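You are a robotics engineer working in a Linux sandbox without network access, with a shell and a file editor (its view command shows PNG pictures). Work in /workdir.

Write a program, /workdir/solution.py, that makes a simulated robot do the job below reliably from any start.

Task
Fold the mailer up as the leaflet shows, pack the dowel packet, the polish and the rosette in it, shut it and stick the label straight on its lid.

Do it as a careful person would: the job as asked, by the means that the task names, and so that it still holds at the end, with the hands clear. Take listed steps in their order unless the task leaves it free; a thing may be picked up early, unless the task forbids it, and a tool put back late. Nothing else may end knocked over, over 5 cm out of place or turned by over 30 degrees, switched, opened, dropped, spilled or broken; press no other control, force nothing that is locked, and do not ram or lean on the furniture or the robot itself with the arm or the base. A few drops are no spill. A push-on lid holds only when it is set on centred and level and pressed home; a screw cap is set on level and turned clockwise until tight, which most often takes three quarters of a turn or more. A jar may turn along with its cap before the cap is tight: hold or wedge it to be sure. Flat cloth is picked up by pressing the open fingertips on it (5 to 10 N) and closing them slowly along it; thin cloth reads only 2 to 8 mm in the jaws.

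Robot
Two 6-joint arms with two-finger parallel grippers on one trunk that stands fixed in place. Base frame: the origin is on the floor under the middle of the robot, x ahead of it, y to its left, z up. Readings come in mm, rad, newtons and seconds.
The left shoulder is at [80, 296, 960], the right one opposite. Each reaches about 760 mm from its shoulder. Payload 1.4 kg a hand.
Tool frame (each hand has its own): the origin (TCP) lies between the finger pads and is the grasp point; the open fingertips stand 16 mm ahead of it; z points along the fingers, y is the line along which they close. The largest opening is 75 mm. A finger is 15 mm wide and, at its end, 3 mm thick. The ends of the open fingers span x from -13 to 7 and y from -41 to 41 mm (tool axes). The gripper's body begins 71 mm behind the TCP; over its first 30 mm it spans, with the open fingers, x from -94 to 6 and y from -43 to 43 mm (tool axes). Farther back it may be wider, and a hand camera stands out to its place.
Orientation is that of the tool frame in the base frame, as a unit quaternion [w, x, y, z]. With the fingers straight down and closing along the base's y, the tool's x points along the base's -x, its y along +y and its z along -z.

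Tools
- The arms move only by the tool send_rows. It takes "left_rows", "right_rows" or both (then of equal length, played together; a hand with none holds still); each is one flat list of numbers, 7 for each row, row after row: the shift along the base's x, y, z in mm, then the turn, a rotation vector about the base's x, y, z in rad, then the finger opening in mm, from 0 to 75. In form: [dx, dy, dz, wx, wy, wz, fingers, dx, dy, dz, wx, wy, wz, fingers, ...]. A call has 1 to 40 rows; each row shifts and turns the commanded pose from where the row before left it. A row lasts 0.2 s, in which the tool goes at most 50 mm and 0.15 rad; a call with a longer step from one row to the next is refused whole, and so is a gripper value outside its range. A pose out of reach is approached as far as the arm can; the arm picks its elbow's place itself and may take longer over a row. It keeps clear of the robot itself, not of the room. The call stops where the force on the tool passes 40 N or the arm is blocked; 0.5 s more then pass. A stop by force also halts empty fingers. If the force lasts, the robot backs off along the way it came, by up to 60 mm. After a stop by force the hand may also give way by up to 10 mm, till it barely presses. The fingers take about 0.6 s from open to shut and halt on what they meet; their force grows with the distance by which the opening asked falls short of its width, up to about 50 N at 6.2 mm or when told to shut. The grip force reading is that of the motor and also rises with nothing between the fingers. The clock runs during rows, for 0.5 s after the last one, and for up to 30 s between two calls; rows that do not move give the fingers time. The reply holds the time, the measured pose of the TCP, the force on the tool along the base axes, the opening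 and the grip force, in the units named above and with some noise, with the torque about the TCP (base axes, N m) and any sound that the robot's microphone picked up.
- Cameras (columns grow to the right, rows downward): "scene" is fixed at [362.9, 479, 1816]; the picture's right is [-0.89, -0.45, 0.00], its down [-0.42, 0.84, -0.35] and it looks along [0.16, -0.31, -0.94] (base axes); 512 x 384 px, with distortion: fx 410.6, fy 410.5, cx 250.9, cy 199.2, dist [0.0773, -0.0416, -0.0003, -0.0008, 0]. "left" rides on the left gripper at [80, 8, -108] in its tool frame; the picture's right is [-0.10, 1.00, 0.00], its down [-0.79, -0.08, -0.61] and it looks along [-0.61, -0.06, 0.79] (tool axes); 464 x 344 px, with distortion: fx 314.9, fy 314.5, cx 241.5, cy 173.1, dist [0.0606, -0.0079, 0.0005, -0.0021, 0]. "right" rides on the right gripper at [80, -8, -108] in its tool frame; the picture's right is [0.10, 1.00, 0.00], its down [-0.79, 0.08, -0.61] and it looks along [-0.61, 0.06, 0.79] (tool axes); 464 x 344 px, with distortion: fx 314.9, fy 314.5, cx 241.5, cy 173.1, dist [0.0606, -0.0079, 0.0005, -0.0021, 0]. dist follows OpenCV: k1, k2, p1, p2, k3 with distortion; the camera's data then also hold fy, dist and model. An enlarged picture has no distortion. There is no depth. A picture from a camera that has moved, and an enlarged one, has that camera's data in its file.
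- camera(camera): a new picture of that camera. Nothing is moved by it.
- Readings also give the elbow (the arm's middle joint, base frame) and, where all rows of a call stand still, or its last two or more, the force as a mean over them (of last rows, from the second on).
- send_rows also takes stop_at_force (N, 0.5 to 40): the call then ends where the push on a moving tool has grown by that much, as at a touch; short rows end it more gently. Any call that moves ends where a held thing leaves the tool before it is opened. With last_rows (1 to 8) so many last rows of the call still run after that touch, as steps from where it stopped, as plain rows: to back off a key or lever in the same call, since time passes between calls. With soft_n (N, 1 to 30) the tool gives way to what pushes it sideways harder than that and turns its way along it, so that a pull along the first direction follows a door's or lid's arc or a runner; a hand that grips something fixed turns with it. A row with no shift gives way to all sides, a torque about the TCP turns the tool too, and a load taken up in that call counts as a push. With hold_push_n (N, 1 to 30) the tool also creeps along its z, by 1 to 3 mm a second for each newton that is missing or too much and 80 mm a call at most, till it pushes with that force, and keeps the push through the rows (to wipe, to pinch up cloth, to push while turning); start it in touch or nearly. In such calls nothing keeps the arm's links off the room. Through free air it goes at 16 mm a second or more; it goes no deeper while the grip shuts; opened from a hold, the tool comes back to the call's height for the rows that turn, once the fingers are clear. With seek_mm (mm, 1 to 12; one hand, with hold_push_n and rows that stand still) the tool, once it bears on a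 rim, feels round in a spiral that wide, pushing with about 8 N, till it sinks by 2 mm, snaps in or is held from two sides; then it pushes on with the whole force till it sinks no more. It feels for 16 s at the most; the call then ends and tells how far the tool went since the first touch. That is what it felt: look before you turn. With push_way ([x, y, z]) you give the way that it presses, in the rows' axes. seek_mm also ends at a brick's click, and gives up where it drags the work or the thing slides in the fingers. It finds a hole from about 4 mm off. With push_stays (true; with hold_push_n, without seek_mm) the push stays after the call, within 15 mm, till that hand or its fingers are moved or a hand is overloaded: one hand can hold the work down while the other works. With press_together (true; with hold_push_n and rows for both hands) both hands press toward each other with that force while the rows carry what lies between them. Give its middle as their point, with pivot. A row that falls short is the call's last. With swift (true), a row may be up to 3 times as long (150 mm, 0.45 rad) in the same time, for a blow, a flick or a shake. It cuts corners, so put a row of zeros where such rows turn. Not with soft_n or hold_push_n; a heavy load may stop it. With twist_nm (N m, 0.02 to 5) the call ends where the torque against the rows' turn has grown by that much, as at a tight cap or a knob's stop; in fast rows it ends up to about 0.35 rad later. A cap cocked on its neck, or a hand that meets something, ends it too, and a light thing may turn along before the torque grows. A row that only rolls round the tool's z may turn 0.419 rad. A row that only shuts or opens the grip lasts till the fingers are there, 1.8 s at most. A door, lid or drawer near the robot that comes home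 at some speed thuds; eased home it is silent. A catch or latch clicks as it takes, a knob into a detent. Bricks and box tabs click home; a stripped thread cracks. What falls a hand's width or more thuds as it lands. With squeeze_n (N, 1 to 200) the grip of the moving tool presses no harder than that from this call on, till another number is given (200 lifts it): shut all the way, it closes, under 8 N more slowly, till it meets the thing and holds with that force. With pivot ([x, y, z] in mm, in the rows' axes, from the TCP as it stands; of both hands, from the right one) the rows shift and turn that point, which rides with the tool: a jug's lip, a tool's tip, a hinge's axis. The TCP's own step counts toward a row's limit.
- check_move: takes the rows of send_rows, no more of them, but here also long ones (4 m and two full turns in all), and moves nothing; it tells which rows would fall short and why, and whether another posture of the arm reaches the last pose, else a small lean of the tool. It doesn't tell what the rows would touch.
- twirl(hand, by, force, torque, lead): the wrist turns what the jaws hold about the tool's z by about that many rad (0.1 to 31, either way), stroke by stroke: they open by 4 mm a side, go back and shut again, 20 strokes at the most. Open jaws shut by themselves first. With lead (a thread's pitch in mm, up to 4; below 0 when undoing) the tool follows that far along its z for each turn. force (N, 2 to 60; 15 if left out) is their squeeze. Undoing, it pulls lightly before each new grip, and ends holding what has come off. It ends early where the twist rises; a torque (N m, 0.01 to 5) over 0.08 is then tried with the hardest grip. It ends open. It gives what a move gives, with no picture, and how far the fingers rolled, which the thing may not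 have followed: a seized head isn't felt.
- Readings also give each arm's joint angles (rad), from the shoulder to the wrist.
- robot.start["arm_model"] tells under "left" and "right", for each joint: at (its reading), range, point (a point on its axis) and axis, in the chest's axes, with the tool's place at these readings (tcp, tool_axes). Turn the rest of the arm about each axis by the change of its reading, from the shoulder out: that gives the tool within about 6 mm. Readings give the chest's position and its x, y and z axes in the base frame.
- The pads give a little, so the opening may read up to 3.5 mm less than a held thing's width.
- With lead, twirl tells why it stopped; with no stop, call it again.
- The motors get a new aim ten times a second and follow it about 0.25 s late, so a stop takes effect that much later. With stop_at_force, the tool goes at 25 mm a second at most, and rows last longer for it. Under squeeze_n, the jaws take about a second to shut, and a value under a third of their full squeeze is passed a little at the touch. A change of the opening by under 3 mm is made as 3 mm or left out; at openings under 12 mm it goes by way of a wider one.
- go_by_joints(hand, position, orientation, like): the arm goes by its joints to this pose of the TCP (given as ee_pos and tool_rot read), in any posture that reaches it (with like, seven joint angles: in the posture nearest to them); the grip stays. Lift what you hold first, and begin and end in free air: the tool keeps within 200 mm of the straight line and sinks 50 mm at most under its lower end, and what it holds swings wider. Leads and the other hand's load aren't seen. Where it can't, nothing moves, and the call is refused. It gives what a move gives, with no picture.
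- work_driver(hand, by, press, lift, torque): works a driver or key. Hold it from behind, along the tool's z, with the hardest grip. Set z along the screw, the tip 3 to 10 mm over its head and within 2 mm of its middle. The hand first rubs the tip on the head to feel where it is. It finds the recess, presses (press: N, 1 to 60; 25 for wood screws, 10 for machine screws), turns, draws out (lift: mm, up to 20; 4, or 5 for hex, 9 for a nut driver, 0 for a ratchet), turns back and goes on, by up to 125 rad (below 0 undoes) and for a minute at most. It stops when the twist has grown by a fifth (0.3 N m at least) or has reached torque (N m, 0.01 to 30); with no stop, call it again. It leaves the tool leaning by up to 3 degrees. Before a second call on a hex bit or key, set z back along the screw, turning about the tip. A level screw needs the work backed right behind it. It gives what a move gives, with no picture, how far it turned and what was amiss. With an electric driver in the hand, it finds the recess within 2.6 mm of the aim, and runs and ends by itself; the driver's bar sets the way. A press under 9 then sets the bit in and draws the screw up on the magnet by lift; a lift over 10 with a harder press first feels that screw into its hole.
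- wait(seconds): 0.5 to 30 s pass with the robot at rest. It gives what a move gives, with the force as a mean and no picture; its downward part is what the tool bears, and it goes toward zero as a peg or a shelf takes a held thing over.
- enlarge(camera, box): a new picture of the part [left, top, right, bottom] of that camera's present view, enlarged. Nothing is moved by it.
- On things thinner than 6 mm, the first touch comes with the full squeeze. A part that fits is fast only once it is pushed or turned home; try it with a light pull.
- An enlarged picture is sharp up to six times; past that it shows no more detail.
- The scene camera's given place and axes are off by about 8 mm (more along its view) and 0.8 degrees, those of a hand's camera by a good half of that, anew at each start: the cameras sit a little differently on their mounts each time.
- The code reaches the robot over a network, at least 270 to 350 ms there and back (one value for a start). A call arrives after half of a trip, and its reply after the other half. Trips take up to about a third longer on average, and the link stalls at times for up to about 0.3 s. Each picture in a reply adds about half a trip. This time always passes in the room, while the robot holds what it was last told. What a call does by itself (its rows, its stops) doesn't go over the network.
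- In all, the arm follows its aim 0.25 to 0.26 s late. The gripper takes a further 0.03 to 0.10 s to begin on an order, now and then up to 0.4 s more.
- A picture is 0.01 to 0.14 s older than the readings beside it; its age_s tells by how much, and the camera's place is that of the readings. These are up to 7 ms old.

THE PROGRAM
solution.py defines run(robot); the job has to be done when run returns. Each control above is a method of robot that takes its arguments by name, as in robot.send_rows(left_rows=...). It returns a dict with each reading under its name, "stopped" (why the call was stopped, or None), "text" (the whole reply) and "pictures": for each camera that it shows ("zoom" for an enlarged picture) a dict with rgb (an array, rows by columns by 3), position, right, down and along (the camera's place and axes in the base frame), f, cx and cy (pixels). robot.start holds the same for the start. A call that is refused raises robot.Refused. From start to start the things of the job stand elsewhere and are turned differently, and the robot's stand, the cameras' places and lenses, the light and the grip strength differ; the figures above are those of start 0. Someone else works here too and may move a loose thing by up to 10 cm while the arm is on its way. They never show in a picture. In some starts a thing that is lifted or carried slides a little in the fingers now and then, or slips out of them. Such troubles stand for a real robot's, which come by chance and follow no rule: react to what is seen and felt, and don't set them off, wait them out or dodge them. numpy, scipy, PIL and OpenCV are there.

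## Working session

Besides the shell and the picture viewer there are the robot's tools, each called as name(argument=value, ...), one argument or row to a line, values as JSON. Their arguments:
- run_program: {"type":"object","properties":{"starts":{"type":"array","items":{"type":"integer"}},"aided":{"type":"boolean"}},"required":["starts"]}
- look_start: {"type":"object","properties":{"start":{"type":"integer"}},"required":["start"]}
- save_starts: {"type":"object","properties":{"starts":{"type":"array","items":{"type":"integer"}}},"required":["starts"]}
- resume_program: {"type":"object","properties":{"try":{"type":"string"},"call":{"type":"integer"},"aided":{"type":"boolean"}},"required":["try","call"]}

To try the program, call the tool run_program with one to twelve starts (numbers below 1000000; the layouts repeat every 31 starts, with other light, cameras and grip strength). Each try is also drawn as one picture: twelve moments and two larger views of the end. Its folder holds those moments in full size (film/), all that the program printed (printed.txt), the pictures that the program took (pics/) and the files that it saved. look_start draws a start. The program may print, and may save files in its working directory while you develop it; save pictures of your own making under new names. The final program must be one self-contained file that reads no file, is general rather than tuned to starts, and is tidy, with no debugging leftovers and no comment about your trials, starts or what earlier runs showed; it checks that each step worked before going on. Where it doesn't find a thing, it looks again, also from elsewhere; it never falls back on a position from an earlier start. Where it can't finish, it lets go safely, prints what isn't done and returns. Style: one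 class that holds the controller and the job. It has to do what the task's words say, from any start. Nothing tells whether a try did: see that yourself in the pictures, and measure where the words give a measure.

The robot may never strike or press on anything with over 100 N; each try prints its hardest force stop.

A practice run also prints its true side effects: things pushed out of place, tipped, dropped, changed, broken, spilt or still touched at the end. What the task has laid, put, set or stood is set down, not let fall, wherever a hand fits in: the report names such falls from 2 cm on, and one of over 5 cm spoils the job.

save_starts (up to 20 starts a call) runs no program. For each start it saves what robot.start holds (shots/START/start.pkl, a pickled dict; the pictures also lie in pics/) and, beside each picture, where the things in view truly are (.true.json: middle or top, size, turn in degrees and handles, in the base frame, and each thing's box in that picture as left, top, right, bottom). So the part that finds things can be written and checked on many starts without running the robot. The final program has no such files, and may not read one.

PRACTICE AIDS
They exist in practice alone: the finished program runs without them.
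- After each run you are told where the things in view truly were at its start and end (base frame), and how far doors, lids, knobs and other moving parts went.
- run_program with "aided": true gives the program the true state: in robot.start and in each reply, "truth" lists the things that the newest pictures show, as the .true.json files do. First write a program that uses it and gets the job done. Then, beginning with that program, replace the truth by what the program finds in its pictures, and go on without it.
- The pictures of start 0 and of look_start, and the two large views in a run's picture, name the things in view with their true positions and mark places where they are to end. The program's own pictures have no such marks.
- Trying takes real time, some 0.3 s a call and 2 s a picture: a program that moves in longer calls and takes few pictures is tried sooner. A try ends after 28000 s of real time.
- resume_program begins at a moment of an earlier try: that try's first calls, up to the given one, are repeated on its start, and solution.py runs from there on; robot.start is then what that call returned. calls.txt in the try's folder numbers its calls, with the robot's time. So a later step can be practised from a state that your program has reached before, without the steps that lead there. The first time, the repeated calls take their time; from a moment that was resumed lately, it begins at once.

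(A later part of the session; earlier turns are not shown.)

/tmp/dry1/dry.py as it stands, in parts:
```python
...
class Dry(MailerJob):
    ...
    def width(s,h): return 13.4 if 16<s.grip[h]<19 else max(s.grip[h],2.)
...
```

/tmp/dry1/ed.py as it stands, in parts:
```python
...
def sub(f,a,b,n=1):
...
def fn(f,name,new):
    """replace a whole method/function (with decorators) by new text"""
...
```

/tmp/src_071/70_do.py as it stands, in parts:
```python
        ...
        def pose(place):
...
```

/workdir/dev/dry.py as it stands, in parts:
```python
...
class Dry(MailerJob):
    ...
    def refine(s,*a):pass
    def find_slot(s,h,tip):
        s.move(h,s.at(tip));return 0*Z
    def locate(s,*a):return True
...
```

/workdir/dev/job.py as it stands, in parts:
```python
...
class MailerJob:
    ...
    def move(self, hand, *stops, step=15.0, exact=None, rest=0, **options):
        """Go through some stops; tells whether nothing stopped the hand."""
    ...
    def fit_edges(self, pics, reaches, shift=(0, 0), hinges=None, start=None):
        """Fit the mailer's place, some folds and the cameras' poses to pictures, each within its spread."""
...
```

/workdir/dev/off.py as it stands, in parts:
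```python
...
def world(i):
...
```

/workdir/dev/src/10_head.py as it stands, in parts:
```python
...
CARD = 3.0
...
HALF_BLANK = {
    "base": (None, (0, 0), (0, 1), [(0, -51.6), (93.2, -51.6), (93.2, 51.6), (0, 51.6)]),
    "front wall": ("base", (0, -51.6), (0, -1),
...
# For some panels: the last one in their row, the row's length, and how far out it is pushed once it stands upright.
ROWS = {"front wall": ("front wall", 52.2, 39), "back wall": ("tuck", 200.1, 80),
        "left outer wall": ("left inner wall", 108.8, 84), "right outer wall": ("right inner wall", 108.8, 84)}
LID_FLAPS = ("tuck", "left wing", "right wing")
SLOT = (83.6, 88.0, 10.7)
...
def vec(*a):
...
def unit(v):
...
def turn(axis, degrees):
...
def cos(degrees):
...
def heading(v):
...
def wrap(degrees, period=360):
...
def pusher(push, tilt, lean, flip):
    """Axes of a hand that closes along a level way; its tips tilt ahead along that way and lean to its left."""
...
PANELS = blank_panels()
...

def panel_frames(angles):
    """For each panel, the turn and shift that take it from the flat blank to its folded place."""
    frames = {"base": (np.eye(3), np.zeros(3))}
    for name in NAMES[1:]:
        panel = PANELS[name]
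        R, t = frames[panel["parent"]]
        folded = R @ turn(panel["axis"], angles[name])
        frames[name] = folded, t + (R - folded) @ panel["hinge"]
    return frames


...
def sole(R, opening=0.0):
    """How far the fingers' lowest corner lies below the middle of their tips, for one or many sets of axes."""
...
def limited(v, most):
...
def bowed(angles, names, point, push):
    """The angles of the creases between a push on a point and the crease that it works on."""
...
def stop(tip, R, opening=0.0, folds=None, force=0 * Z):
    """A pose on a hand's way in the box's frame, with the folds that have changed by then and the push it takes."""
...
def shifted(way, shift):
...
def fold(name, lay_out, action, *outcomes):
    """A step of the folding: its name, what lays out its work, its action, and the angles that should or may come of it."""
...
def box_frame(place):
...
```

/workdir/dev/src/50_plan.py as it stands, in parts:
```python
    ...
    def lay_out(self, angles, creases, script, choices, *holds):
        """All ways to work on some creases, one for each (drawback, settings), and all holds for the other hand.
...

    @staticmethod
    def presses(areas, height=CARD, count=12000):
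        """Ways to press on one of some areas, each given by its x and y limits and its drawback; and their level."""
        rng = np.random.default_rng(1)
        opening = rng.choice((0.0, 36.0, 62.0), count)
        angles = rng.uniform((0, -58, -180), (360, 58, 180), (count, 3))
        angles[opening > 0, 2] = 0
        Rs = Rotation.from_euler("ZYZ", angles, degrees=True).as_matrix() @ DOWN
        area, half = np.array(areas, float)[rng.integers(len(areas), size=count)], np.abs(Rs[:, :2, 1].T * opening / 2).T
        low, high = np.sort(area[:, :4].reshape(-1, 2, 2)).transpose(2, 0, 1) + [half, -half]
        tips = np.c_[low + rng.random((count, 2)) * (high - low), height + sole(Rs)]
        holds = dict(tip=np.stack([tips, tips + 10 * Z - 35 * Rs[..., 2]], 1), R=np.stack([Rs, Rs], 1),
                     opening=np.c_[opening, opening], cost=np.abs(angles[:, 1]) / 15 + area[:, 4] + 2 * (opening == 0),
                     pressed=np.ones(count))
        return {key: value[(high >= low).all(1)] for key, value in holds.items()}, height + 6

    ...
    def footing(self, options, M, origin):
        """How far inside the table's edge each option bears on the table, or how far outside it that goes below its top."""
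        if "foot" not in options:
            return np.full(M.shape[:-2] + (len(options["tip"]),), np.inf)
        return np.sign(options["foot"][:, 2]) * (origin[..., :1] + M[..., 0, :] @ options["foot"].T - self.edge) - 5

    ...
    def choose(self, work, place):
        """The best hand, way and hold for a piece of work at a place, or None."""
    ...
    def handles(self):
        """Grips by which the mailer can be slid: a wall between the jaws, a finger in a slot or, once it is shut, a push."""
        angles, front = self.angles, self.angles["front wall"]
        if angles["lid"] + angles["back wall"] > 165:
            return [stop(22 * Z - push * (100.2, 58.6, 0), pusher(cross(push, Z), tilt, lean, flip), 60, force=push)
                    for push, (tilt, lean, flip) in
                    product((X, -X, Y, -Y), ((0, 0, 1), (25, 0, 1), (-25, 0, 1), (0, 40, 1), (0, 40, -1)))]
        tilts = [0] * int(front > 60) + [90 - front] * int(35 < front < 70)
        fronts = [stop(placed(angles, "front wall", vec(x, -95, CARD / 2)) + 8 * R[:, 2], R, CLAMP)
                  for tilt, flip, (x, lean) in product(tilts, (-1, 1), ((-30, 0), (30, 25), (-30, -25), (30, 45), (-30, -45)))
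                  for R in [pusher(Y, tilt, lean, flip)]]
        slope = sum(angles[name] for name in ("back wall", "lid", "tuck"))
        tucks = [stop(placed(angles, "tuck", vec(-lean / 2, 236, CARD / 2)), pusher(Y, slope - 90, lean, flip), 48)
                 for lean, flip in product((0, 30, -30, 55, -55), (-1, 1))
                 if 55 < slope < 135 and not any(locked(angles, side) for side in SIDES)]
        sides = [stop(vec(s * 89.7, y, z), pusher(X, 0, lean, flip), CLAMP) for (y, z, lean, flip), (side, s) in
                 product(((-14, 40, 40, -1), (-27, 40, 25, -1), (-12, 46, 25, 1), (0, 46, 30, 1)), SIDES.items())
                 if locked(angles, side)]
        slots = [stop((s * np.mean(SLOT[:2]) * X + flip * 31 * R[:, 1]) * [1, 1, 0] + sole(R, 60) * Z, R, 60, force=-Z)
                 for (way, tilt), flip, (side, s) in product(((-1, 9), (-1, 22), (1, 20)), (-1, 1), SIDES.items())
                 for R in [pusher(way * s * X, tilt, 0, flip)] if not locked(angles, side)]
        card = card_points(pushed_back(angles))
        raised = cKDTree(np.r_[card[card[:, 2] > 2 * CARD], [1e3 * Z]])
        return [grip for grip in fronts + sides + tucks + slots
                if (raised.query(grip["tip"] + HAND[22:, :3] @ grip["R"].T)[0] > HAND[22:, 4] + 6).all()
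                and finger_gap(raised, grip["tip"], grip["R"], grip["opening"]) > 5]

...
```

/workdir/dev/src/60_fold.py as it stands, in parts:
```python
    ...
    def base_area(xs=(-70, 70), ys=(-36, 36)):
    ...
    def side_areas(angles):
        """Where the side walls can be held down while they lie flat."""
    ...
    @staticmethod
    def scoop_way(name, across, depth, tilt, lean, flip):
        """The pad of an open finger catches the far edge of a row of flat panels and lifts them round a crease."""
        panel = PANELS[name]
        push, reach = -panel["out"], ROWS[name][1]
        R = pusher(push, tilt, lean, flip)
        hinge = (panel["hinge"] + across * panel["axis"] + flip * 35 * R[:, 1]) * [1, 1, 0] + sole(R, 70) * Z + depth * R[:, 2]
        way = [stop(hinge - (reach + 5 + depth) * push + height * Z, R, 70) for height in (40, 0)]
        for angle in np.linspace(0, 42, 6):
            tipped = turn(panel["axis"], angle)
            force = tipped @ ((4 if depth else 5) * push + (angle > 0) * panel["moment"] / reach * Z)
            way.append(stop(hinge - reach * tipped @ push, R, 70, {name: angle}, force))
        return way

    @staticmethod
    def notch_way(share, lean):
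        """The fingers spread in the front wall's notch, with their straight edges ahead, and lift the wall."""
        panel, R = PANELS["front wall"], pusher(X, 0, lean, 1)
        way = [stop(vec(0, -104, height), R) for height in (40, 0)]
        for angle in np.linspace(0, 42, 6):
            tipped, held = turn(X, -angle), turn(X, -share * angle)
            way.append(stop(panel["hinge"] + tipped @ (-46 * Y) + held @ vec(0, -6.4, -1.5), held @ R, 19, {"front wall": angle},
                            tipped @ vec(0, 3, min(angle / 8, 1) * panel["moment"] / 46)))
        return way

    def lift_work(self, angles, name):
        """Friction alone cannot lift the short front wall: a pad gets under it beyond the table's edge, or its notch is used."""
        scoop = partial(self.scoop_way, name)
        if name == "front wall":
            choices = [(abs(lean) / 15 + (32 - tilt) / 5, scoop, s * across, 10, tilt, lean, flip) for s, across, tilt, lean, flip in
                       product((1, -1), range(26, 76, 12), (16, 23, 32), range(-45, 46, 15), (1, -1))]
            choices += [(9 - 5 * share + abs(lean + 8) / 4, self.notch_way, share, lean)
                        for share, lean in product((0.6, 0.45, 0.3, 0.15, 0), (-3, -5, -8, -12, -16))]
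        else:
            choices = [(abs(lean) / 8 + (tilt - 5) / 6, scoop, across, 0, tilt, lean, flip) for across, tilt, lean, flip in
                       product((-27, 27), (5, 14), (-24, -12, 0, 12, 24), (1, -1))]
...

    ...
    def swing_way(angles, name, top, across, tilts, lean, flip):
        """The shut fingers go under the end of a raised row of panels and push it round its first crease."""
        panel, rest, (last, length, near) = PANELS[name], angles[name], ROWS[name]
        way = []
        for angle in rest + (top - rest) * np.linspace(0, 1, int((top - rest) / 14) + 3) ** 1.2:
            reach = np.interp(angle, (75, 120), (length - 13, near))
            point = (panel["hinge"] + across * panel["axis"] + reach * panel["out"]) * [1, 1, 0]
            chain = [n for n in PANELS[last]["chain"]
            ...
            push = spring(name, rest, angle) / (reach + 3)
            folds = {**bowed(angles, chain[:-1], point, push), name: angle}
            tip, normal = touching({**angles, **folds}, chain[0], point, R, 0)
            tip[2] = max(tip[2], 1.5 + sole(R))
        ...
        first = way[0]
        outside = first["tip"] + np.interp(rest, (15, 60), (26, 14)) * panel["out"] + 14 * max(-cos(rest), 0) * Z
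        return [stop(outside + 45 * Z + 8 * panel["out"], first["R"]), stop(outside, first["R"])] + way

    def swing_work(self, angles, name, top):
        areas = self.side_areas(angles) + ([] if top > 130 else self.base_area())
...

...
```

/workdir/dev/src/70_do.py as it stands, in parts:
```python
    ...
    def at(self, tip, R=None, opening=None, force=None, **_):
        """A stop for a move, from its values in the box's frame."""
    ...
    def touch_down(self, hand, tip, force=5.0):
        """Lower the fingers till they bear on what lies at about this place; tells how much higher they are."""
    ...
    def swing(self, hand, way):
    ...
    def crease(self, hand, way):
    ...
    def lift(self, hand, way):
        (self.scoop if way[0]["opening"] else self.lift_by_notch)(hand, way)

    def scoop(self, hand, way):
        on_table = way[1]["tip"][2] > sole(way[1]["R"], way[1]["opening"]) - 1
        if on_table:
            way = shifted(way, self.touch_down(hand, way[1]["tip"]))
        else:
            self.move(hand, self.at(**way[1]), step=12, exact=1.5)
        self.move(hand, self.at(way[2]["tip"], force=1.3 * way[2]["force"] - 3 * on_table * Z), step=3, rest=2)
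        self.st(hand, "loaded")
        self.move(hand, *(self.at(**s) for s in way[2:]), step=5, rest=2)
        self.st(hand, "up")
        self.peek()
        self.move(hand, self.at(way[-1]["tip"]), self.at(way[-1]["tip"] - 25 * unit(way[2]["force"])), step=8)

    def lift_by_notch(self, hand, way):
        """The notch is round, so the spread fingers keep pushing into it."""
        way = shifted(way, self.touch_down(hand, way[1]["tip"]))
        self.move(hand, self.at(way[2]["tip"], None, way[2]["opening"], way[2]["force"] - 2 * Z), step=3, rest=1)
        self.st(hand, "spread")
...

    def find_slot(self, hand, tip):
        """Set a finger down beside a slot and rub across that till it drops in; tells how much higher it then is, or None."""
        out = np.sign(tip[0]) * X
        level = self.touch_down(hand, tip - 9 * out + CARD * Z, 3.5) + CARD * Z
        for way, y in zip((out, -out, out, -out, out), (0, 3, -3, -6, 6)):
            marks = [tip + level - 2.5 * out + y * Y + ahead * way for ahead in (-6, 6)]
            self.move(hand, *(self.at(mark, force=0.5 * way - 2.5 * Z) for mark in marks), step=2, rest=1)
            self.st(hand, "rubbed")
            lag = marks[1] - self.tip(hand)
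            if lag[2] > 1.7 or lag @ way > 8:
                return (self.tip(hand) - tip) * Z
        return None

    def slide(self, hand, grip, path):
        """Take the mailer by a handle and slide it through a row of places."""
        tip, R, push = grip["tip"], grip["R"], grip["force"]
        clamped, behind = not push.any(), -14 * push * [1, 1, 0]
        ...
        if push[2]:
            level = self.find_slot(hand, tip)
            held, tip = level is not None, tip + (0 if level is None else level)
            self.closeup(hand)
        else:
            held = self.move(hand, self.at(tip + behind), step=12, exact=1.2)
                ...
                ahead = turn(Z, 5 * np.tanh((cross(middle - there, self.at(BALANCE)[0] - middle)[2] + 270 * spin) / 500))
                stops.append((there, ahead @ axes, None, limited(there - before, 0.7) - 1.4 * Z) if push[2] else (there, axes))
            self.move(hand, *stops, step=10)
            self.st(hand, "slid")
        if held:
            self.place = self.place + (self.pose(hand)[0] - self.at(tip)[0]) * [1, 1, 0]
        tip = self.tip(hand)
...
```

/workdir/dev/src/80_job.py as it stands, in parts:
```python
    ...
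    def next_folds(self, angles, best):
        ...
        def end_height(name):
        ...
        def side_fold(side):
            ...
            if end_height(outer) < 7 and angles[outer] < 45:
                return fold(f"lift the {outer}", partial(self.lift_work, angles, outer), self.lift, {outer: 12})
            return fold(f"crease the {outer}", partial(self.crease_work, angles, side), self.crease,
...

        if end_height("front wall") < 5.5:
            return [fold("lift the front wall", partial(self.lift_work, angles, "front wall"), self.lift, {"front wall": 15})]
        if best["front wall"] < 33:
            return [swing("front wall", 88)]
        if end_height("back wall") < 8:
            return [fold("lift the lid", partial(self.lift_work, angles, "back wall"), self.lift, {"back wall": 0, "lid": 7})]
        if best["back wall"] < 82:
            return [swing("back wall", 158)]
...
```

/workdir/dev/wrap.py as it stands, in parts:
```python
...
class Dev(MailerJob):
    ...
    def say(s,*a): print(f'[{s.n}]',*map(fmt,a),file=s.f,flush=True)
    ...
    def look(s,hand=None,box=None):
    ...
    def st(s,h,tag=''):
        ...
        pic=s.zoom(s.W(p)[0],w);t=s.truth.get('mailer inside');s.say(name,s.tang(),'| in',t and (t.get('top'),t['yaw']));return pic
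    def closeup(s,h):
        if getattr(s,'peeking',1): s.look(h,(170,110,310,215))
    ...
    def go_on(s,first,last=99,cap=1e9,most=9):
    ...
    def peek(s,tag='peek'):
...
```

```bash
cd /workdir/dev; cp -r src src_095; cat > /tmp/p1.py <<'EOF'
from ed import *
sub('10_head.py','"base": (None, (0, 0), (0, 1),','"base": (None, (0, -51.6), (0, 1),')
sub('10_head.py','''ROWS = {"front wall": ("front wall", 52.2, 39), "back wall": ("tuck", 200.1, 80),
''','''ROWS = {"front wall": ("front wall", 52.2, 39), "back wall": ("tuck", 200.1, 80), "base": ("tuck", 303.3, 80),
''')
fn('10_head.py','panel_frames','''
def panel_frames(angles):
    """For each panel, the turn and shift that take it from the flat blank to its folded place."""
    frames = {}
    for name, panel in PANELS.items():
        R, t = frames.get(panel["parent"], (np.eye(3), 0 * Z))
        folded = R @ turn(panel["axis"], angles.get(name, 0))
        frames[name] = folded, t + (R - folded) @ panel["hinge"]
    return frames
''')
fn('60_fold.py','notch_way','')
fn('60_fold.py','scoop_way','''
    @staticmethod
    def scoop_way(name, across, tilt, lean, flip):
        """The pad of an open finger catches the far edge of a row of flat panels and lifts them round a crease."""
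        panel = PANELS[name]
        push, reach = -panel["out"], ROWS[name][1]
        R = pusher(push, tilt, lean, flip)
        hinge = (panel["hinge"] + across * panel["axis"] + flip * 35 * R[:, 1]) * [1, 1, 0] + sole(R, 70) * Z
        way = [stop(hinge - (reach + 5) * push + height * Z, R, 70) for height in (40, 0)]
        for angle in np.linspace(0, 42, 6):
            tipped = turn(panel["axis"], angle)
            force = tipped @ (5 * push + (angle > 0) * panel["moment"] / reach * Z)
            way.append(stop(hinge - reach * tipped @ push, R, 70, {name: angle}, force))
        return way
''')
fn('60_fold.py','lift_work','''
    def lift_work(self, angles, name):
        choices = [(abs(lean) / 8 + (tilt - 5) / 6, across, tilt, lean, flip) for across, tilt, lean, flip in
                   product((-27, 27), (5, 14), (-24, -12, 0, 12, 24), (1, -1))]
        work = self.lay_out(angles, [name], partial(self.scoop_way, name), choices, self.presses(self.base_area()))
        lower = -np.sign(work["R"][:, 1, 2, 1:2]) * 35 * work["R"][:, 1, :, 1]
        return dict(work, foot=work["tip"][:, 1] + lower)
''')
sub('60_fold.py','''            folds = {**bowed(angles, chain[:-1], point, push), name: angle}
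''','''            folds = {**bowed(angles, chain[:-1], point, push), name: angle, **({"front wall": angle} if name == "base" else {})}
''')
sub('60_fold.py','''        panel, rest, (last, length, near) = PANELS[name], angles[name], ROWS[name]
''','''        panel, rest, (last, length, near) = PANELS[name], angles.get(name, 0), ROWS[name]
''')
sub('60_fold.py','''            reach = np.interp(angle, (75, 120), (length - 13, near))
''','''            reach = np.interp(angle, (75, 120), (length - max(13, length / 17), near))
''')
sub('60_fold.py','''        outside = first["tip"] + np.interp(rest, (15, 60), (26, 14)) * panel["out"] + 14 * max(-cos(rest), 0) * Z
''','''        outside = first["tip"] + np.interp(rest, (15, 60), (max(26, length / 10), 14)) * panel["out"] + 14 * max(-cos(rest), 0) * Z
''')
fn('60_fold.py','swing_work','''
    def swing_work(self, angles, name, top, areas=None):
        areas = areas or self.side_areas(angles) + ([] if top > 130 else self.base_area())
        offsets = (-75, -30, 30, 75) if name == "front wall" else (-64, -30, 30, 64)
        choices = [(abs(lean) / 10 + abs(tilts[0] - 45) / 5, across, tilts, lean, flip) for across, tilts, lean, flip in
                   product(offsets, ((45, 45), (45, 20), (35, 0)), (-35, -15, 0, 15, 35), (1, -1))]
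        return self.lay_out(angles, [name], partial(self.swing_way, angles, name, top), choices, self.presses(areas))

    def tip_work(self, angles):
        """No finger gets under the short front wall, so that is held down while all the rest is tipped up by its far end."""
        work = self.swing_work(angles, "base", 64, [(s * 16, s * 82, -92, -66, 0) for s in (1, -1)] + [(-70, 70, -82, -66, 0)])
        return dict(work, force=0 * work["force"])
''')
sub('50_plan.py','''        """How far inside the table's edge each option bears on the table, or how far outside it that goes below its top."""''','''        """How far inside the table's edge each option bears on the table."""''')
sub('50_plan.py','''        return np.sign(options["foot"][:, 2]) * (origin[..., :1] + M[..., 0, :] @ options["foot"].T - self.edge) - 5''','''        return origin[..., :1] + M[..., 0, :] @ options["foot"].T - self.edge - 8''')
fn('70_do.py','lift','')
fn('70_do.py','lift_by_notch','')
fn('70_do.py','scoop','''
    def scoop(self, hand, way):
        """If the pad slips off the edge, it ends too far in, and it tries again."""
        inward = unit(way[2]["force"])
        for _ in range(3):
            level = self.touch_down(hand, way[1]["tip"])
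            self.move(hand, self.at(way[2]["tip"] + level, force=1.3 * way[2]["force"] - 3 * Z), step=3, rest=2)
            self.st(hand, "loaded")
            self.move(hand, *(self.at(**s) for s in shifted(way[2:], level)), step=5, rest=2)
            self.st(hand, "up")
            self.peek()
            slipped = (self.tip(hand) - way[-1]["tip"]) @ inward > 13
            self.move(hand, self.at(way[-1]["tip"]), self.at(way[-1]["tip"] - 25 * inward), step=8)
            if not slipped:
                return
            self.move(hand, self.at(way[0]["tip"] - 15 * inward))
''')
fn('70_do.py','find_slot','''
    def find_slot(self, hand, tip):
        """Draw a finger over the base till it drops into a slot; the blank half follows it. Tells where it then is, or None."""
        out = np.sign(tip[0]) * X
        start = tip - 7 * out + self.rng.uniform(-1, 1) * min(self.tries["slot"], 4) * Y + CARD * Z
        start += self.touch_down(hand, start, 3)
        self.tries["slot"] += 1
        for ahead in (9, 17, 25, 34):
            self.move(hand, self.at(start + ahead * out, force=0.7 * out - 2.2 * Z), step=2, rest=1)
            self.st(hand, "rubbed")
            self.spy(hand)
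            if start[2] - self.tip(hand)[2] > 1.7:
                self.tries["slot"] = 0
                return self.tip(hand)
        return None
''')
sub('70_do.py','''            level = self.find_slot(hand, tip)
            held, tip = level is not None, tip + (0 if level is None else level)
            self.closeup(hand)
''','''            found = self.find_slot(hand, tip)
            held, found = found is not None, self.tip(hand)
            self.place = self.place + (self.at(found)[0] - self.at(tip)[0]) * [1, 1, 0] * (1 if held else 0.5)
            tip = vec(*tip[:2], found[2])
''')
sub('70_do.py','limited(there - before, 0.7) - 1.4 * Z','limited(there - before, 0.7) - 1.8 * Z')
sub('70_do.py','''            self.st(hand, "slid")
''','''            self.st(hand, "slid")
            self.spy(hand)
''')
sub('50_plan.py','''        slots = [stop((s * np.mean(SLOT[:2]) * X + flip * 31 * R[:, 1]) * [1, 1, 0] + sole(R, 60) * Z, R, 60, force=-Z)
''','''        slots = [stop((s * np.mean(SLOT[:2]) * X + flip * 31 * R[:, 1]) * [1, 1, 0] + sole(R, 60) * Z, R, 60, force=-(1.5 + way / 2) * Z)
''')
sub('80_job.py','''        if end_height("front wall") < 5.5:
            return [fold("lift the front wall", partial(self.lift_work, angles, "front wall"), self.lift, {"front wall": 15})]
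        if best["front wall"] < 33:
            return [swing("front wall", 88)]
        if end_height("back wall") < 8:
            return [fold("lift the lid", partial(self.lift_work, angles, "back wall"), self.lift, {"back wall": 0, "lid": 7})]
''','''        # A blank whose lid is a little raised may rock back, and then its back wall seems to slope down.
        angles = {**angles, "back wall": max(angles["back wall"], 0)}
        if end_height("back wall") < 12:
            return [fold("lift the lid", partial(self.lift_work, angles, "back wall"), self.scoop, {"back wall": 0, "lid": 7})]
        if best["front wall"] < 14 and angles["back wall"] < 30:
            return [fold("tip up the blank", partial(self.tip_work, angles), self.swing, {"front wall": 30}, {"back wall": 20})]
''')
sub('80_job.py','partial(self.lift_work, angles, outer), self.lift,','partial(self.lift_work, angles, outer), self.scoop,')
sub('/workdir/dev/wrap.py','''    def closeup(s,h):''','''    def spy(s,h):
        pic=s.look(h);tip=s.pose(h)[0];M=box_frame(s.place)[0]
        fit=max((s.fit_edges([pic],(16,10,6,3,2),(6,4),start=dict(place=s.place+M@vec(d,0,0),angles=s.angles)) for d in(-16,0,16)),key=lambda f:f['hit'].sum())
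        eye,R=fit['cameras'][0];A=R@pic['R'].T@s.pose(h)[1];c=eye+R@((tip-pic['at'])@pic['R']);low=-np.sign(A[2,1])*(s.width(h)/2+1.5)*A[:,1]
        s.say('spy',c+low,'yaw',wrap(heading(A[:,1]),180),fit['hit'].sum(),len(fit['hit']))
    def closeup(s,h):''')
sub('/workdir/dev/dry.py','''    def find_slot(s,h,tip):
        s.move(h,s.at(tip));return 0*Z''','''    def spy(s,h):pass
    def find_slot(s,h,tip):
        s.move(h,s.at(tip));return tip''')
EOF
python3 /tmp/p1.py && sh build.sh; cat > /tmp/x.py <<'EOF'
from dry import *
for n in (3,):
    b=Dry(world(n));b.quiet=False
    t=time.time()
    A={**b.angles,'back wall':0,'lid':10}
    w=b.tip_work(A);print(time.time()-t,len(w['holds']['tip']))
    for s in w['ways'][0]: print(s['tip'].round(),{k:round(v) for k,v in s['folds'].items()},s['force'].round(2))
    for yaw in range(-180,180,30):
        print(yaw,[ (lambda p:p and (p['hand'][0],round(p['score'])))(b.choose(w,vec(x,y,yaw))) for x in (340,400,460) for y in (-50,60,200)])
EOF
./r.sh /tmp/x.py
```

```text
2.711642265319824 1400
[-64. 275.  50.] {} [0. 0. 0.]
[-64. 267.   5.] {} [0. 0. 0.]
[-64. 237.   5.] {'tuck': 0, 'lid': 10, 'back wall': 0, 'base': 0, 'front wall': 0} [ 0.   -0.    0.01]
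[-64. 224.  74.] {'tuck': 1, 'lid': 15, 'back wall': 5, 'base': 7, 'front wall': 7} [ 0.   -0.12  0.23]
[-64. 188. 145.] {'tuck': 2, 'lid': 20, 'back wall': 9, 'base': 17, 'front wall': 17} [ 0.   -0.36  0.32]
[-64. 156. 188.] {'tuck': 2, 'lid': 20, 'back wall': 9, 'base': 28, 'front wall': 28} [ 0.   -0.41  0.25]
[-64. 114. 226.] {'tuck': 2, 'lid': 20, 'back wall': 9, 'base': 39, 'front wall': 39} [ 0.   -0.46  0.16]
[-64.  64. 255.] {'tuck': 2, 'lid': 20, 'back wall': 9, 'base': 51, 'front wall': 51} [ 0.   -0.48  0.06]
[-64.   6. 274.] {'tuck': 2, 'lid': 20, 'back wall': 9, 'base': 64, 'front wall': 64} [ 0.   -0.48 -0.04]
-180 [('r', 14), ('r', 11), ('r', 2), ('r', 14), ('r', 13), ('r', 2), ('r', 14), ('r', 13), None]
-150 [('r', 10), ('r', 12), None, ('r', 10), ('r', 13), ('r', 1), ('r', 8), ('r', 11), None]
-120 [None, None, None, None, None, None, None, None, None]
-90 [None, None, None, None, None, None, None, None, None]
-60 [None, None, None, None, None, None, None, None, None]
-30 [('l', 13), ('l', 9), ('l', 7), ('l', 12), ('l', 10), None, ('l', 11), ('l', 8), None]
0 [('l', 14), ('l', 14), ('l', 12), ('l', 14), ('l', 14), ('l', 12), ('l', 14), ('l', 14), ('l', 12)]
30 [None, None, None, ('l', 12), ('l', 12), ('l', 1), ('l', 14), ('l', 9), ('l', 8)]
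60 [None, None, None, None, None, None, None, None, None]
90 [None, None, None, None, None, None, None, None, None]
120 [None, None, None, None, None, None, None, None, None]
150 [None, None, None, ('r', 12), None, None, ('r', 11), None, None]
```

```bash
cd /workdir/dev; cat > /tmp/p1.py <<'EOF'
from ed import *
sub('70_do.py','self.rng.uniform(-1, 1) * min(self.tries["slot"], 4) * Y','(0, 3, -3, 5, -5)[self.tries["slot"] % 5] * Y')
EOF
python3 /tmp/p1.py && sh build.sh; sed -n 60,90p dry.py | cut -c1-200; (timeout 170 ./r.sh dry.py 4 > /tmp/d4.txt 2>&1 &) ; timeout 170 ./r.sh dry.py 19 > /tmp/d19.txt 2>&1; cat /tmp/d4.txt; echo; cat /tmp/d19.txt
```

```text
                if b.tries['slide']>3: raise Failure('slides')
            print(f' <{short(name)}>',end='',flush=True);dump(b,short(name))
    except Failure as e:
        print(' FAIL',e,traceback.format_exc() if not b.quiet else b.where(e),end='');dump(b,'fail')
    print(f'  | {b.rows*.2:.0f}s cpu {time.time()-t:.0f}')
if __name__=='__main__':
    for a in sys.argv[1:]:
        print(a,end=' ')
        if ':' in a: r,n=a.split(':');whole(Dry(loadstate(r,int(n)),quiet=False))
        else: b=Dry(world(int(a)));b.tag=a;whole(b)
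4  @1[343, 209, -179]  ltl:r 14  tutb:r 13  rtbw:r 7
19  @1[353, 177, -176]  ltl:r 14  tutb:r 14  rtbw:r 7
```

```bash
cd /workdir/dev; rm -f dead/*; cat > /workdir/solution.py <<'EOF'
import os
for k in('OMP_NUM_THREADS','OPENBLAS_NUM_THREADS'): os.environ[k]='1'
import sys
sys.path.insert(0,'/workdir/dev')
from wrap import *
def run(robot):
    b=Dev(robot);b.quorum=lambda t:4 if t<1000 else 6 if t<2000 else 8
    b.go_on(0,cap=4200,most=3)
EOF
```

```text
(no output)
```

run_program(
  starts=[36,37,39,40,41,42,45,46,49,52,55,58],
  aided=true,
)

```text
start 36: the program ran to its end; ended at 17 s after 9 calls; force stops 0; side effects: none; picture: runs/098_start36/film.png
truly, at the start (base frame, mm): mailer middle [376.0, 270.0, 741.0], turned 148.0 degrees; dowel packet middle [448.0, -356.0, 750.0], turned -155.0 degrees; mailer inside top [374.0, 267.0, 743.0], turned 148.0 degrees; polish middle [374.0, -182.0, 749.0], turned -64.0 degrees; rosette middle [472.0, -220.0, 749.0], turned -156.0 degrees; label middle [546.0, -169.0, 815.0], turned -84.0 degrees; mailer lid middle [295.0, 139.0, 741.0], turned to -0.0 degrees (shut 90.0, open 0.0); mailer tuck flap middle [257.0, 77.0, 741.0], turned to -0.0 degrees (shut 90.0, open 0.0); mailer left lid wing middle [380.0, 85.0, 741.0], turned to 0.0 degrees (shut 90.0, open 0.0); mailer back wall middle [335.0, 204.0, 741.0], turned to -0.0 degrees (shut 90.0, open 0.0); mailer left back ear middle [431.0, 146.0, 741.0], turned to 0.0 degrees (shut 90.0, open 0.0); mailer right lid wing middle [208.0, 191.0, 741.0], turned to 0.0 degrees (shut 90.0, open 0.0); mailer right back ear middle [240.0, 264.0, 741.0], turned to 0.0 degrees (shut 90.0, open 0.0); mailer left outer wall middle [478.0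, 207.0, 741.0], turned to -0.0 degrees (shut 90.0, open 0.0); mailer left wall top middle [504.0, 191.0, 741.0], turned to -0.0 degrees (shut 90.0, open 0.0); mailer right outer wall middle [274.0, 333.0, 741.0], turned to -0.0 degrees (shut 90.0, open 0.0)
truly, at the end (base frame, mm): mailer middle [376.0, 270.0, 741.0], turned 148.0 degrees; dowel packet middle [448.0, -356.0, 750.0], turned -155.0 degrees; mailer inside top [374.0, 267.0, 743.0], turned 148.0 degrees; polish middle [374.0, -182.0, 749.0], turned -64.0 degrees; rosette middle [472.0, -220.0, 749.0], turned -156.0 degrees; label middle [546.0, -169.0, 815.0], turned -84.0 degrees; mailer right inner wall middle [224.0, 364.0, 741.0], turned to -0.0 degrees (shut 90.0, open 0.0); mailer right wall top middle [249.0, 349.0, 741.0], turned to -0.0 degrees (shut 90.0, open 0.0); mailer right outer wall middle [274.0, 333.0, 741.0], turned to -0.0 degrees (shut 90.0, open 0.0); mailer right back ear middle [240.0, 264.0, 741.0], turned to 0.0 degrees (shut 90.0, open 0.0); mailer front wall middle [417.0, 336.0, 741.0], turned to 0.0 degrees (shut 90.0, open 0.0); glide packet middle [500.0, 440.0, 750.0], turned -86.0 degrees; mailer right lid wing middle [208.0, 191.0, 741.0], turned to 0.0 degrees (shut 90.0, open 0.0); mailer back wall middle [335.0, 204.0, 741.0], turned to -0.0 degrees (shut 90.0, open 0.0)
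truly, parts that move: mailer lid turns from 90 (shut) to 0 (open) degrees: -0 at the start, -0 to -0 on the way, -0 at the end; mailer tuck flap turns from 90 (shut) to 0 (open) degrees: -0 at the start, -0 to -0 on the way, -0 at the end; mailer left lid wing turns from 90 (shut) to 0 (open) degrees: 0 at the start, 0 to 0 on the way, 0 at the end; mailer back wall turns from 90 (shut) to 0 (open) degrees: -0 at the start, -0 to -0 on the way, -0 at the end; mailer left back ear turns from 90 (shut) to 0 (open) degrees: 0 at the start, 0 to 0 on the way, 0 at the end; mailer right lid wing turns from 90 (shut) to 0 (open) degrees: 0 at the start, 0 to 0 on the way, 0 at the end; mailer right back ear turns from 90 (shut) to 0 (open) degrees: 0 at the start, 0 to 0 on the way, 0 at the end; mailer left outer wall turns from 90 (shut) to 0 (open) degrees: -0 at the start, -0 to -0 on the way, -0 at the end

start 37: the program ran to its end; ended at 432 s after 163 calls; force stops 0; side effects: none; picture: runs/098_start37/film.png
truly, at the start (base frame, mm): mailer middle [479.0, 314.0, 741.0], turned -74.0 degrees; dowel packet middle [600.0, -232.0, 750.0], turned 17.0 degrees; mailer inside top [483.0, 315.0, 743.0], turned -74.0 degrees; polish middle [555.0, -124.0, 749.0], turned -49.0 degrees; rosette middle [458.0, -257.0, 749.0], turned -39.0 degrees; label middle [646.0, -66.0, 815.0], turned -76.0 degrees; mailer right front ear middle [438.0, 185.0, 741.0], turned to -0.0 degrees (shut 90.0, open 0.0); mailer front wall middle [405.0, 292.0, 741.0], turned to 0.0 degrees (shut 90.0, open 0.0); mailer right outer wall middle [513.0, 199.0, 741.0], turned to -0.0 degrees (shut 90.0, open 0.0); mailer right wall top middle [522.0, 170.0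, 741.0], turned to -0.0 degrees (shut 90.0, open 0.0); mailer right inner wall middle [530.0, 143.0, 741.0], turned to 0.0 degrees (shut 90.0, open 0.0); mailer left front ear middle [374.0, 400.0, 741.0], turned to -0.0 degrees (shut 90.0, open 0.0); mailer right back ear middle [585.0, 228.0, 741.0], turned to 0.0 degrees (shut 90.0, open 0.0); mailer back wall middle [554.0, 336.0, 741.0], turned to -0.0 degrees (shut 90.0, open 0.0); mailer left outer wall middle [445.0, 429.0, 741.0], turned to -0.0 degrees (shut 90.0, open 0.0); mailer left wall top middle [437.0, 458.0, 741.0], turned to -0.0 degrees (shut 90.0, open 0.0)
truly, at the end (base frame, mm): mailer middle [479.0, 314.0, 741.0], turned -74.0 degrees; dowel packet middle [600.0, -232.0, 750.0], turned 17.0 degrees; mailer inside top [483.0, 315.0, 743.0], turned -74.0 degrees; polish middle [555.0, -124.0, 749.0], turned -49.0 degrees; rosette middle [458.0, -257.0, 749.0], turned -39.0 degrees; label middle [646.0, -66.0, 815.0], turned -76.0 degrees; mailer left front ear middle [374.0, 400.0, 741.0], turned to -0.0 degrees (shut 90.0, open 0.0); mailer left inner wall middle [429.0, 486.0, 741.0], turned to -0.0 degrees (shut 90.0, open 0.0); mailer left wall top middle [437.0, 458.0, 741.0], turned to -0.0 degrees (shut 90.0, open 0.0); mailer left outer wall middle [445.0, 429.0, 741.0], turned to -0.0 degrees (shut 90.0, open 0.0); mailer front wall middle [405.0, 292.0, 741.0], turned to 0.0 degrees (shut 90.0, open 0.0); mailer left back ear middle [521.0, 443.0, 741.0], turned to 0.0 degrees (shut 90.0, open 0.0)
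truly, parts that move: mailer right front ear turns from 90 (shut) to 0 (open) degrees: -0 at the start, -0 to -0 on the way, -0 at the end; mailer front wall turns from 90 (shut) to 0 (open) degrees: 0 at the start, 0 to 0 on the way, 0 at the end; mailer right outer wall turns from 90 (shut) to 0 (open) degrees: -0 at the start, -0 to -0 on the way, -0 at the end; mailer right wall top turns from 90 (shut) to 0 (open) degrees: -0 at the start, -0 to -0 on the way, -0 at the end; mailer right inner wall turns from 90 (shut) to 0 (open) degrees: 0 at the start, 0 to 0 on the way, 0 at the end; mailer left front ear turns from 90 (shut) to 0 (open) degrees: -0 at the start, -0 to -0 on the way, -0 at the end; mailer right back ear turns from 90 (shut) to 0 (open) degrees: 0 at the start, 0 to 0 on the way, 0 at the end; mailer back wall turns from 90 (shut) to 0 (open) degrees: -0 at the start, -0 to -0 on the way, -0 at the end

start 39: the program ran to its end; ended at 551 s after 161 calls; force stops 0; side effects: none; picture: runs/098_start39/film.png
truly, at the start (base frame, mm): mailer middle [457.0, 168.0, 741.0], turned -176.0 degrees; dowel packet middle [451.0, -295.0, 750.0], turned 147.0 degrees; mailer inside top [457.0, 164.0, 743.0], turned -176.0 degrees; polish middle [580.0, -364.0, 749.0], turned 58.0 degrees; rosette middle [368.0, -238.0, 749.0], turned 17.0 degrees; label middle [565.0, -171.0, 815.0], turned -86.0 degrees; mailer right back ear middle [350.0, 84.0, 741.0], turned to 0.0 degrees (shut 90.0, open 0.0); mailer right wall top middle [307.0, 157.0, 741.0], turned to -0.0 degrees (shut 90.0, open 0.0); mailer right outer wall middle [337.0, 160.0, 741.0], turned to -0.0 degrees (shut 90.0, open 0.0); mailer right inner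 wall middle [278.0, 155.0, 741.0], turned to -0.0 degrees (shut 90.0, open 0.0); mailer right lid wing middle [367.0, 6.0, 741.0], turned to 0.0 degrees (shut 90.0, open 0.0); mailer back wall middle [462.0, 90.0, 741.0], turned to -0.0 degrees (shut 90.0, open 0.0); mailer right front ear middle [339.0, 237.0, 741.0], turned to -0.0 degrees (shut 90.0, open 0.0); mailer lid middle [468.0, 14.0, 741.0], turned to -0.0 degrees (shut 90.0, open 0.0); mailer front wall middle [451.0, 246.0, 741.0], turned to 0.0 degrees (shut 90.0, open 0.0); mailer tuck flap middle [473.0, -58.0, 741.0], turned to -0.0 degrees (shut 90.0, open 0.0)
truly, at the end (base frame, mm): mailer middle [510.0, 153.0, 742.0], turned 26.0 degrees; dowel packet middle [451.0, -295.0, 750.0], turned 147.0 degrees; mailer inside top [508.0, 156.0, 743.0], turned 26.0 degrees; polish middle [580.0, -364.0, 749.0], turned 58.0 degrees; rosette middle [368.0, -238.0, 749.0], turned 17.0 degrees; label middle [565.0, -171.0, 815.0], turned -86.0 degrees; mailer tuck flap middle [493.0, 187.0, 916.0], turned to 1.4 degrees (shut 90.0, open 0.0); mailer lid middle [489.0, 197.0, 844.0], turned to 13.5 degrees (shut 90.0, open 0.0); mailer right lid wing middle [580.0, 241.0, 844.0], turned to -0.0 degrees (shut 90.0, open 0.0); mailer left lid wing middle [398.0, 153.0, 844.0], turned to -0.0 degrees (shut 90.0, open 0.0); mailer back wall middle [487.0, 201.0, 768.0], turned to 84.6 degrees (shut 90.0, open 0.0); mailer right back ear middle [586.0, 252.0, 766.0], turned to -6.6 degrees (shut 90.0, open 0.0); mailer left back ear middle [385.0, 154.0, 766.0], turned to -6.6 degrees (shut 90.0, open 0.0); mailer right outer wall middle [618.0, 205.0, 742.0], turned to 0.0 degrees (shut 90.0, open 0.0); mailer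 left outer wall middle [402.0, 100.0, 742.0], turned to -0.0 degrees (shut 90.0, open 0.0); mailer front wall middle [543.0, 85.0, 752.0], turned to 24.3 degrees (shut 90.0, open 0.0)
truly, parts that move: mailer right back ear turns from 90 (shut) to 0 (open) degrees: 0 at the start, -6.6 to 0 on the way, -6.6 at the end; mailer right wall top turns from 90 (shut) to 0 (open) degrees: -0 at the start, -0 to -0 on the way, -0 at the end; mailer right outer wall turns from 90 (shut) to 0 (open) degrees: -0 at the start, -0 to 0.8 on the way, 0 at the end; mailer right inner wall turns from 90 (shut) to 0 (open) degrees: -0 at the start, -0 to -0 on the way, -0 at the end; mailer right lid wing turns from 90 (shut) to 0 (open) degrees: 0 at the start, 0 to 0 on the way, -0 at the end; mailer back wall turns from 90 (shut) to 0 (open) degrees: -0 at the start, -0 to 145.5 on the way, 84.6 at the end; mailer right front ear turns from 90 (shut) to 0 (open) degrees: -0 at the start, -0 to -0 on the way, 0 at the end; mailer lid turns from 90 (shut) to 0 (open) degrees: -0 at the start, -1.7 to 29.2 on the way, 13.5 at the end

start 40: the program ran to its end; ended at 497 s after 161 calls; force stops 0; side effects: none; picture: runs/098_start40/film.png
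truly, at the start (base frame, mm): mailer middle [497.0, 270.0, 741.0], turned -110.0 degrees; dowel packet middle [436.0, -54.0, 750.0], turned -161.0 degrees; mailer inside top [501.0, 268.0, 743.0], turned -110.0 degrees; polish middle [465.0, -309.0, 749.0], turned -31.0 degrees; rosette middle [579.0, -40.0, 749.0], turned -16.0 degrees; label middle [675.0, -72.0, 815.0], turned -120.0 degrees; mailer right front ear middle [387.0, 190.0, 741.0], turned to -0.0 degrees (shut 90.0, open 0.0); mailer right wall top middle [447.0, 129.0, 741.0], turned to -0.0 degrees (shut 90.0, open 0.0); mailer right inner wall middle [437.0, 101.0, 741.0], turned to 0.0 degrees (shut 90.0, open 0.0); mailer right outer wall middle [457.0, 157.0, 741.0], turned to -0.0 degrees (shut 90.0, open 0.0); mailer front wall middle [424.0, 296.0, 741.0], turned to 0.0 degrees (shut 90.0, open 0.0); mailer right back ear middle [532.0, 138.0, 741.0], turned to 0.0 degrees (shut 90.0, open 0.0); mailer back wall middle [571.0, 243.0, 741.0], turned to -0.0 degrees (shut 90.0, open 0.0); mailer right lid wing middle [609.0, 122.0, 741.0], turned to 0.0 degrees (shut 90.0, open 0.0); mailer left front ear middle [463.0, 401.0, 741.0], turned to -0.0 degrees (shut 90.0, open 0.0); mailer left outer wall middle [538.0, 383.0, 741.0], turned to -0.0 degrees (shut 90.0, open 0.0)
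truly, at the end (base frame, mm): mailer middle [540.0, 173.0, 742.0], turned 21.0 degrees; dowel packet middle [436.0, -54.0, 750.0], turned -161.0 degrees; mailer inside top [539.0, 177.0, 743.0], turned 21.0 degrees; polish middle [465.0, -309.0, 749.0], turned -31.0 degrees; rosette middle [579.0, -40.0, 749.0], turned -16.0 degrees; label middle [675.0, -72.0, 815.0], turned -120.0 degrees; mailer tuck flap middle [460.0, 381.0, 773.0], turned to 1.3 degrees (shut 90.0, open 0.0); mailer left lid wing middle [390.0, 280.0, 754.0], turned to -0.0 degrees (shut 90.0, open 0.0)
truly, parts that move: mailer right front ear turns from 90 (shut) to 0 (open) degrees: -0 at the start, -0 to -0 on the way, 0 at the end; mailer right wall top turns from 90 (shut) to 0 (open) degrees: -0 at the start, -0 to 0.1 on the way, 0 at the end; mailer right inner wall turns from 90 (shut) to 0 (open) degrees: 0 at the start, 0 to 0 on the way, -0 at the end; mailer right outer wall turns from 90 (shut) to 0 (open) degrees: -0 at the start, -0 to 1.1 on the way, 0.7 at the end; mailer front wall turns from 90 (shut) to 0 (open) degrees: 0 at the start, 0 to 60.3 on the way, 24.1 at the end; mailer right back ear turns from 90 (shut) to 0 (open) degrees: 0 at the start, 0 to 0 on the way, 0 at the end; mailer back wall turns from 90 (shut) to 0 (open) degrees: -0 at the start, -0.5 to 14.7 on the way, -0.5 at the end; mailer right lid wing turns from 90 (shut) to 0 (open) degrees: 0 at the start, 0 to 0 on the way, -0 at the end

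start 41: the program ran to its end; ended at 21 s after 9 calls; force stops 0; side effects: none; picture: runs/098_start41/film.png
truly, at the start (base frame, mm): mailer middle [402.0, 280.0, 741.0], turned -7.0 degrees; dowel packet middle [433.0, -173.0, 750.0], turned -64.0 degrees; mailer inside top [403.0, 284.0, 743.0], turned -7.0 degrees; polish middle [339.0, -17.0, 749.0], turned 37.0 degrees; rosette middle [326.0, -126.0, 749.0], turned -133.0 degrees; label middle [412.0, 25.0, 815.0], turned -93.0 degrees; mailer left front ear middle [281.0, 218.0, 741.0], turned to -0.0 degrees (shut 90.0, open 0.0); mailer front wall middle [392.0, 203.0, 741.0], turned to 0.0 degrees (shut 90.0, open 0.0); mailer left outer wall middle [283.0, 295.0, 741.0], turned to -0.0 degrees (shut 90.0, open 0.0); mailer left wall top middle [254.0, 299.0, 741.0], turned to -0.0 degrees (shut 90.0, open 0.0); mailer left inner wall middle [225.0, 303.0, 741.0], turned to -0.0 degrees (shut 90.0, open 0.0); label feeder middle [455.0, 23.0, 777.0], turned -93.0 degrees; mailer left back ear middle [301.0, 370.0, 741.0], turned to 0.0 degrees (shut 90.0, open 0.0); mailer back wall middle [412.0, 357.0, 741.0], turned to -0.0 degrees (shut 90.0, open 0.0); mailer right front ear middle [504.0, 190.0, 741.0], turned to -0.0 degrees (shut 90.0, open 0.0); mailer right outer wall middle [521.0, 265.0, 741.0], turned to -0.0 degrees (shut 90.0, open 0.0)
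truly, at the end (base frame, mm): mailer middle [402.0, 280.0, 741.0], turned -7.0 degrees; dowel packet middle [433.0, -173.0, 750.0], turned -64.0 degrees; mailer inside top [403.0, 284.0, 743.0], turned -7.0 degrees; polish middle [339.0, -17.0, 749.0], turned 37.0 degrees; label middle [412.0, 25.0, 815.0], turned -93.0 degrees; mailer left back ear middle [301.0, 370.0, 741.0], turned to 0.0 degrees (shut 90.0, open 0.0); hinge packet middle [405.0, 685.0, 749.0], turned -98.0 degrees; mailer left inner wall middle [225.0, 303.0, 741.0], turned to -0.0 degrees (shut 90.0, open 0.0); mailer tuck flap middle [431.0, 505.0, 741.0], turned to -0.0 degrees (shut 90.0, open 0.0); glide packet middle [450.0, 590.0, 750.0], turned -86.0 degrees; mailer left wall top middle [254.0, 299.0, 741.0], turned to -0.0 degrees (shut 90.0, open 0.0); mailer lid middle [422.0, 433.0, 741.0], turned to -0.0 degrees (shut 90.0, open 0.0); mailer left outer wall middle [283.0, 295.0, 741.0], turned to -0.0 degrees (shut 90.0, open 0.0); mailer back wall middle [412.0, 357.0, 741.0], turned to -0.0 degrees (shut 90.0, open 0.0); mailer left front ear middle [281.0, 218.0, 741.0], turned to -0.0 degrees (shut 90.0, open 0.0); mailer right lid wing middle [522.0, 421.0, 741.0], turned to 0.0 degrees (shut 90.0, open 0.0)
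truly, parts that move: mailer left front ear turns from 90 (shut) to 0 (open) degrees: -0 at the start, -0 to -0 on the way, -0 at the end; mailer front wall turns from 90 (shut) to 0 (open) degrees: 0 at the start, 0 to 0 on the way, 0 at the end; mailer left outer wall turns from 90 (shut) to 0 (open) degrees: -0 at the start, -0 to -0 on the way, -0 at the end; mailer left wall top turns from 90 (shut) to 0 (open) degrees: -0 at the start, -0 to -0 on the way, -0 at the end; mailer left inner wall turns from 90 (shut) to 0 (open) degrees: -0 at the start, -0 to -0 on the way, -0 at the end; mailer left back ear turns from 90 (shut) to 0 (open) degrees: 0 at the start, 0 to 0 on the way, 0 at the end; mailer back wall turns from 90 (shut) to 0 (open) degrees: -0 at the start, -0 to -0 on the way, -0 at the end; mailer right front ear turns from 90 (shut) to 0 (open) degrees: -0 at the start, -0 to -0 on the way, -0 at the end

start 42: the program ran to its end; ended at 356 s after 111 calls; force stops 0; side effects: sp mailer is still touched; picture: runs/098_start42/film.png
truly, at the start (base frame, mm): mailer middle [466.0, 89.0, 741.0], turned -127.0 degrees; dowel packet middle [456.0, -343.0, 750.0], turned -110.0 degrees; mailer inside top [469.0, 87.0, 743.0], turned -127.0 degrees; polish middle [267.0, -242.0, 749.0], turned -14.0 degrees; rosette middle [278.0, -345.0, 749.0], turned 148.0 degrees; label middle [375.0, -181.0, 815.0], turned -98.0 degrees; mailer right front ear middle [338.0, 45.0, 741.0], turned to -0.0 degrees (shut 90.0, open 0.0); label feeder middle [417.0, -187.0, 777.0], turned -98.0 degrees; mailer right wall top middle [377.0, -31.0, 741.0], turned to -0.0 degrees (shut 90.0, open 0.0); mailer right outer wall middle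 [394.0, -7.0, 741.0], turned to -0.0 degrees (shut 90.0, open 0.0); mailer right inner wall middle [359.0, -55.0, 741.0], turned to 0.0 degrees (shut 90.0, open 0.0); mailer front wall middle [403.0, 135.0, 741.0], turned to 0.0 degrees (shut 90.0, open 0.0); mailer right back ear middle [461.0, -47.0, 741.0], turned to 0.0 degrees (shut 90.0, open 0.0); mailer back wall middle [529.0, 42.0, 741.0], turned to -0.0 degrees (shut 90.0, open 0.0); mailer left front ear middle [471.0, 225.0, 741.0], turned to -0.0 degrees (shut 90.0, open 0.0); mailer right lid wing middle [530.0, -85.0, 741.0], turned to 0.0 degrees (shut 90.0, open 0.0)
truly, at the end (base frame, mm): mailer middle [374.0, 92.0, 741.0], turned -36.0 degrees; dowel packet middle [456.0, -343.0, 750.0], turned -110.0 degrees; mailer inside top [377.0, 95.0, 743.0], turned -36.0 degrees; polish middle [267.0, -242.0, 749.0], turned -14.0 degrees; rosette middle [278.0, -345.0, 749.0], turned 148.0 degrees; label middle [375.0, -181.0, 815.0], turned -98.0 degrees; mailer left outer wall middle [277.0, 162.0, 742.0], turned to 0.0 degrees (shut 90.0, open 0.0); mailer left wall top middle [253.0, 180.0, 742.0], turned to 0.0 degrees (shut 90.0, open 0.0); mailer left back ear middle [328.0, 220.0, 742.0], turned to 0.0 degrees (shut 90.0, open 0.0); mailer left front ear middle [238.0, 96.0, 742.0], turned to 0.0 degrees (shut 90.0, open 0.0); mailer back wall middle [420.0, 156.0, 741.0], turned to -0.0 degrees (shut 90.0, open 0.0); mailer front wall middle [329.0, 29.0, 742.0], turned to 0.0 degrees (shut 90.0, open 0.0); mailer left inner wall middle [229.0, 197.0, 742.0], turned to 0.0 degrees (shut 90.0, open 0.0); mailer left lid wing middle [383.0, 277.0, 742.0], turned to 0.2 degrees (shut 90.0,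 open 0.0); mailer lid middle [464.0, 218.0, 742.0], turned to 0.0 degrees (shut 90.0, open 0.0); mailer right outer wall middle [472.0, 22.0, 742.0], turned to 0.0 degrees (shut 90.0, open 0.0)
truly, parts that move: mailer right front ear turns from 90 (shut) to 0 (open) degrees: -0 at the start, -0 to -0 on the way, 0 at the end; mailer right wall top turns from 90 (shut) to 0 (open) degrees: -0 at the start, -0 to -0 on the way, -0 at the end; mailer right outer wall turns from 90 (shut) to 0 (open) degrees: -0 at the start, -0 to 0.1 on the way, 0 at the end; mailer right inner wall turns from 90 (shut) to 0 (open) degrees: 0 at the start, 0 to 0 on the way, 0 at the end; mailer front wall turns from 90 (shut) to 0 (open) degrees: 0 at the start, 0 to 0 on the way, 0 at the end; mailer right back ear turns from 90 (shut) to 0 (open) degrees: 0 at the start, 0 to 0 on the way, -0 at the end; mailer back wall turns from 90 (shut) to 0 (open) degrees: -0 at the start, -0 to -0 on the way, -0 at the end; mailer left front ear turns from 90 (shut) to 0 (open) degrees: -0 at the start, -0 to -0 on the way, 0 at the end

start 45: the program ran to its end; ended at 616 s after 191 calls; force stops 0; side effects: none; picture: runs/098_start45/film.png
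truly, at the start (base frame, mm): mailer middle [464.0, 343.0, 741.0], turned -102.0 degrees; dowel packet middle [465.0, -183.0, 750.0], turned 74.0 degrees; mailer inside top [468.0, 342.0, 743.0], turned -102.0 degrees; polish middle [407.0, 65.0, 749.0], turned 117.0 degrees; rosette middle [558.0, 75.0, 749.0], turned 116.0 degrees; label middle [643.0, 60.0, 815.0], turned -67.0 degrees; mailer right front ear middle [366.0, 249.0, 741.0], turned to -0.0 degrees (shut 90.0, open 0.0); mailer right outer wall middle [440.0, 226.0, 741.0], turned to -0.0 degrees (shut 90.0, open 0.0); mailer right wall top middle [433.0, 196.0, 741.0], turned to -0.0 degrees (shut 90.0, open 0.0); mailer right inner wall middle [427.0, 168.0, 741.0], turned to 0.0 degrees (shut 90.0, open 0.0); mailer front wall middle [388.0, 359.0, 741.0], turned to 0.0 degrees (shut 90.0, open 0.0); mailer right back ear middle [516.0, 217.0, 741.0], turned to 0.0 degrees (shut 90.0, open 0.0); mailer back wall middle [541.0, 327.0, 741.0], turned to -0.0 degrees (shut 90.0, open 0.0); mailer left front ear middle [412.0, 469.0, 741.0], turned to -0.0 degrees (shut 90.0, open 0.0); mailer left outer wall middle [489.0, 460.0, 741.0], turned to -0.0 degrees (shut 90.0, open 0.0); mailer right lid wing middle [595.0, 212.0, 741.0], turned to 0.0 degrees (shut 90.0, open 0.0)
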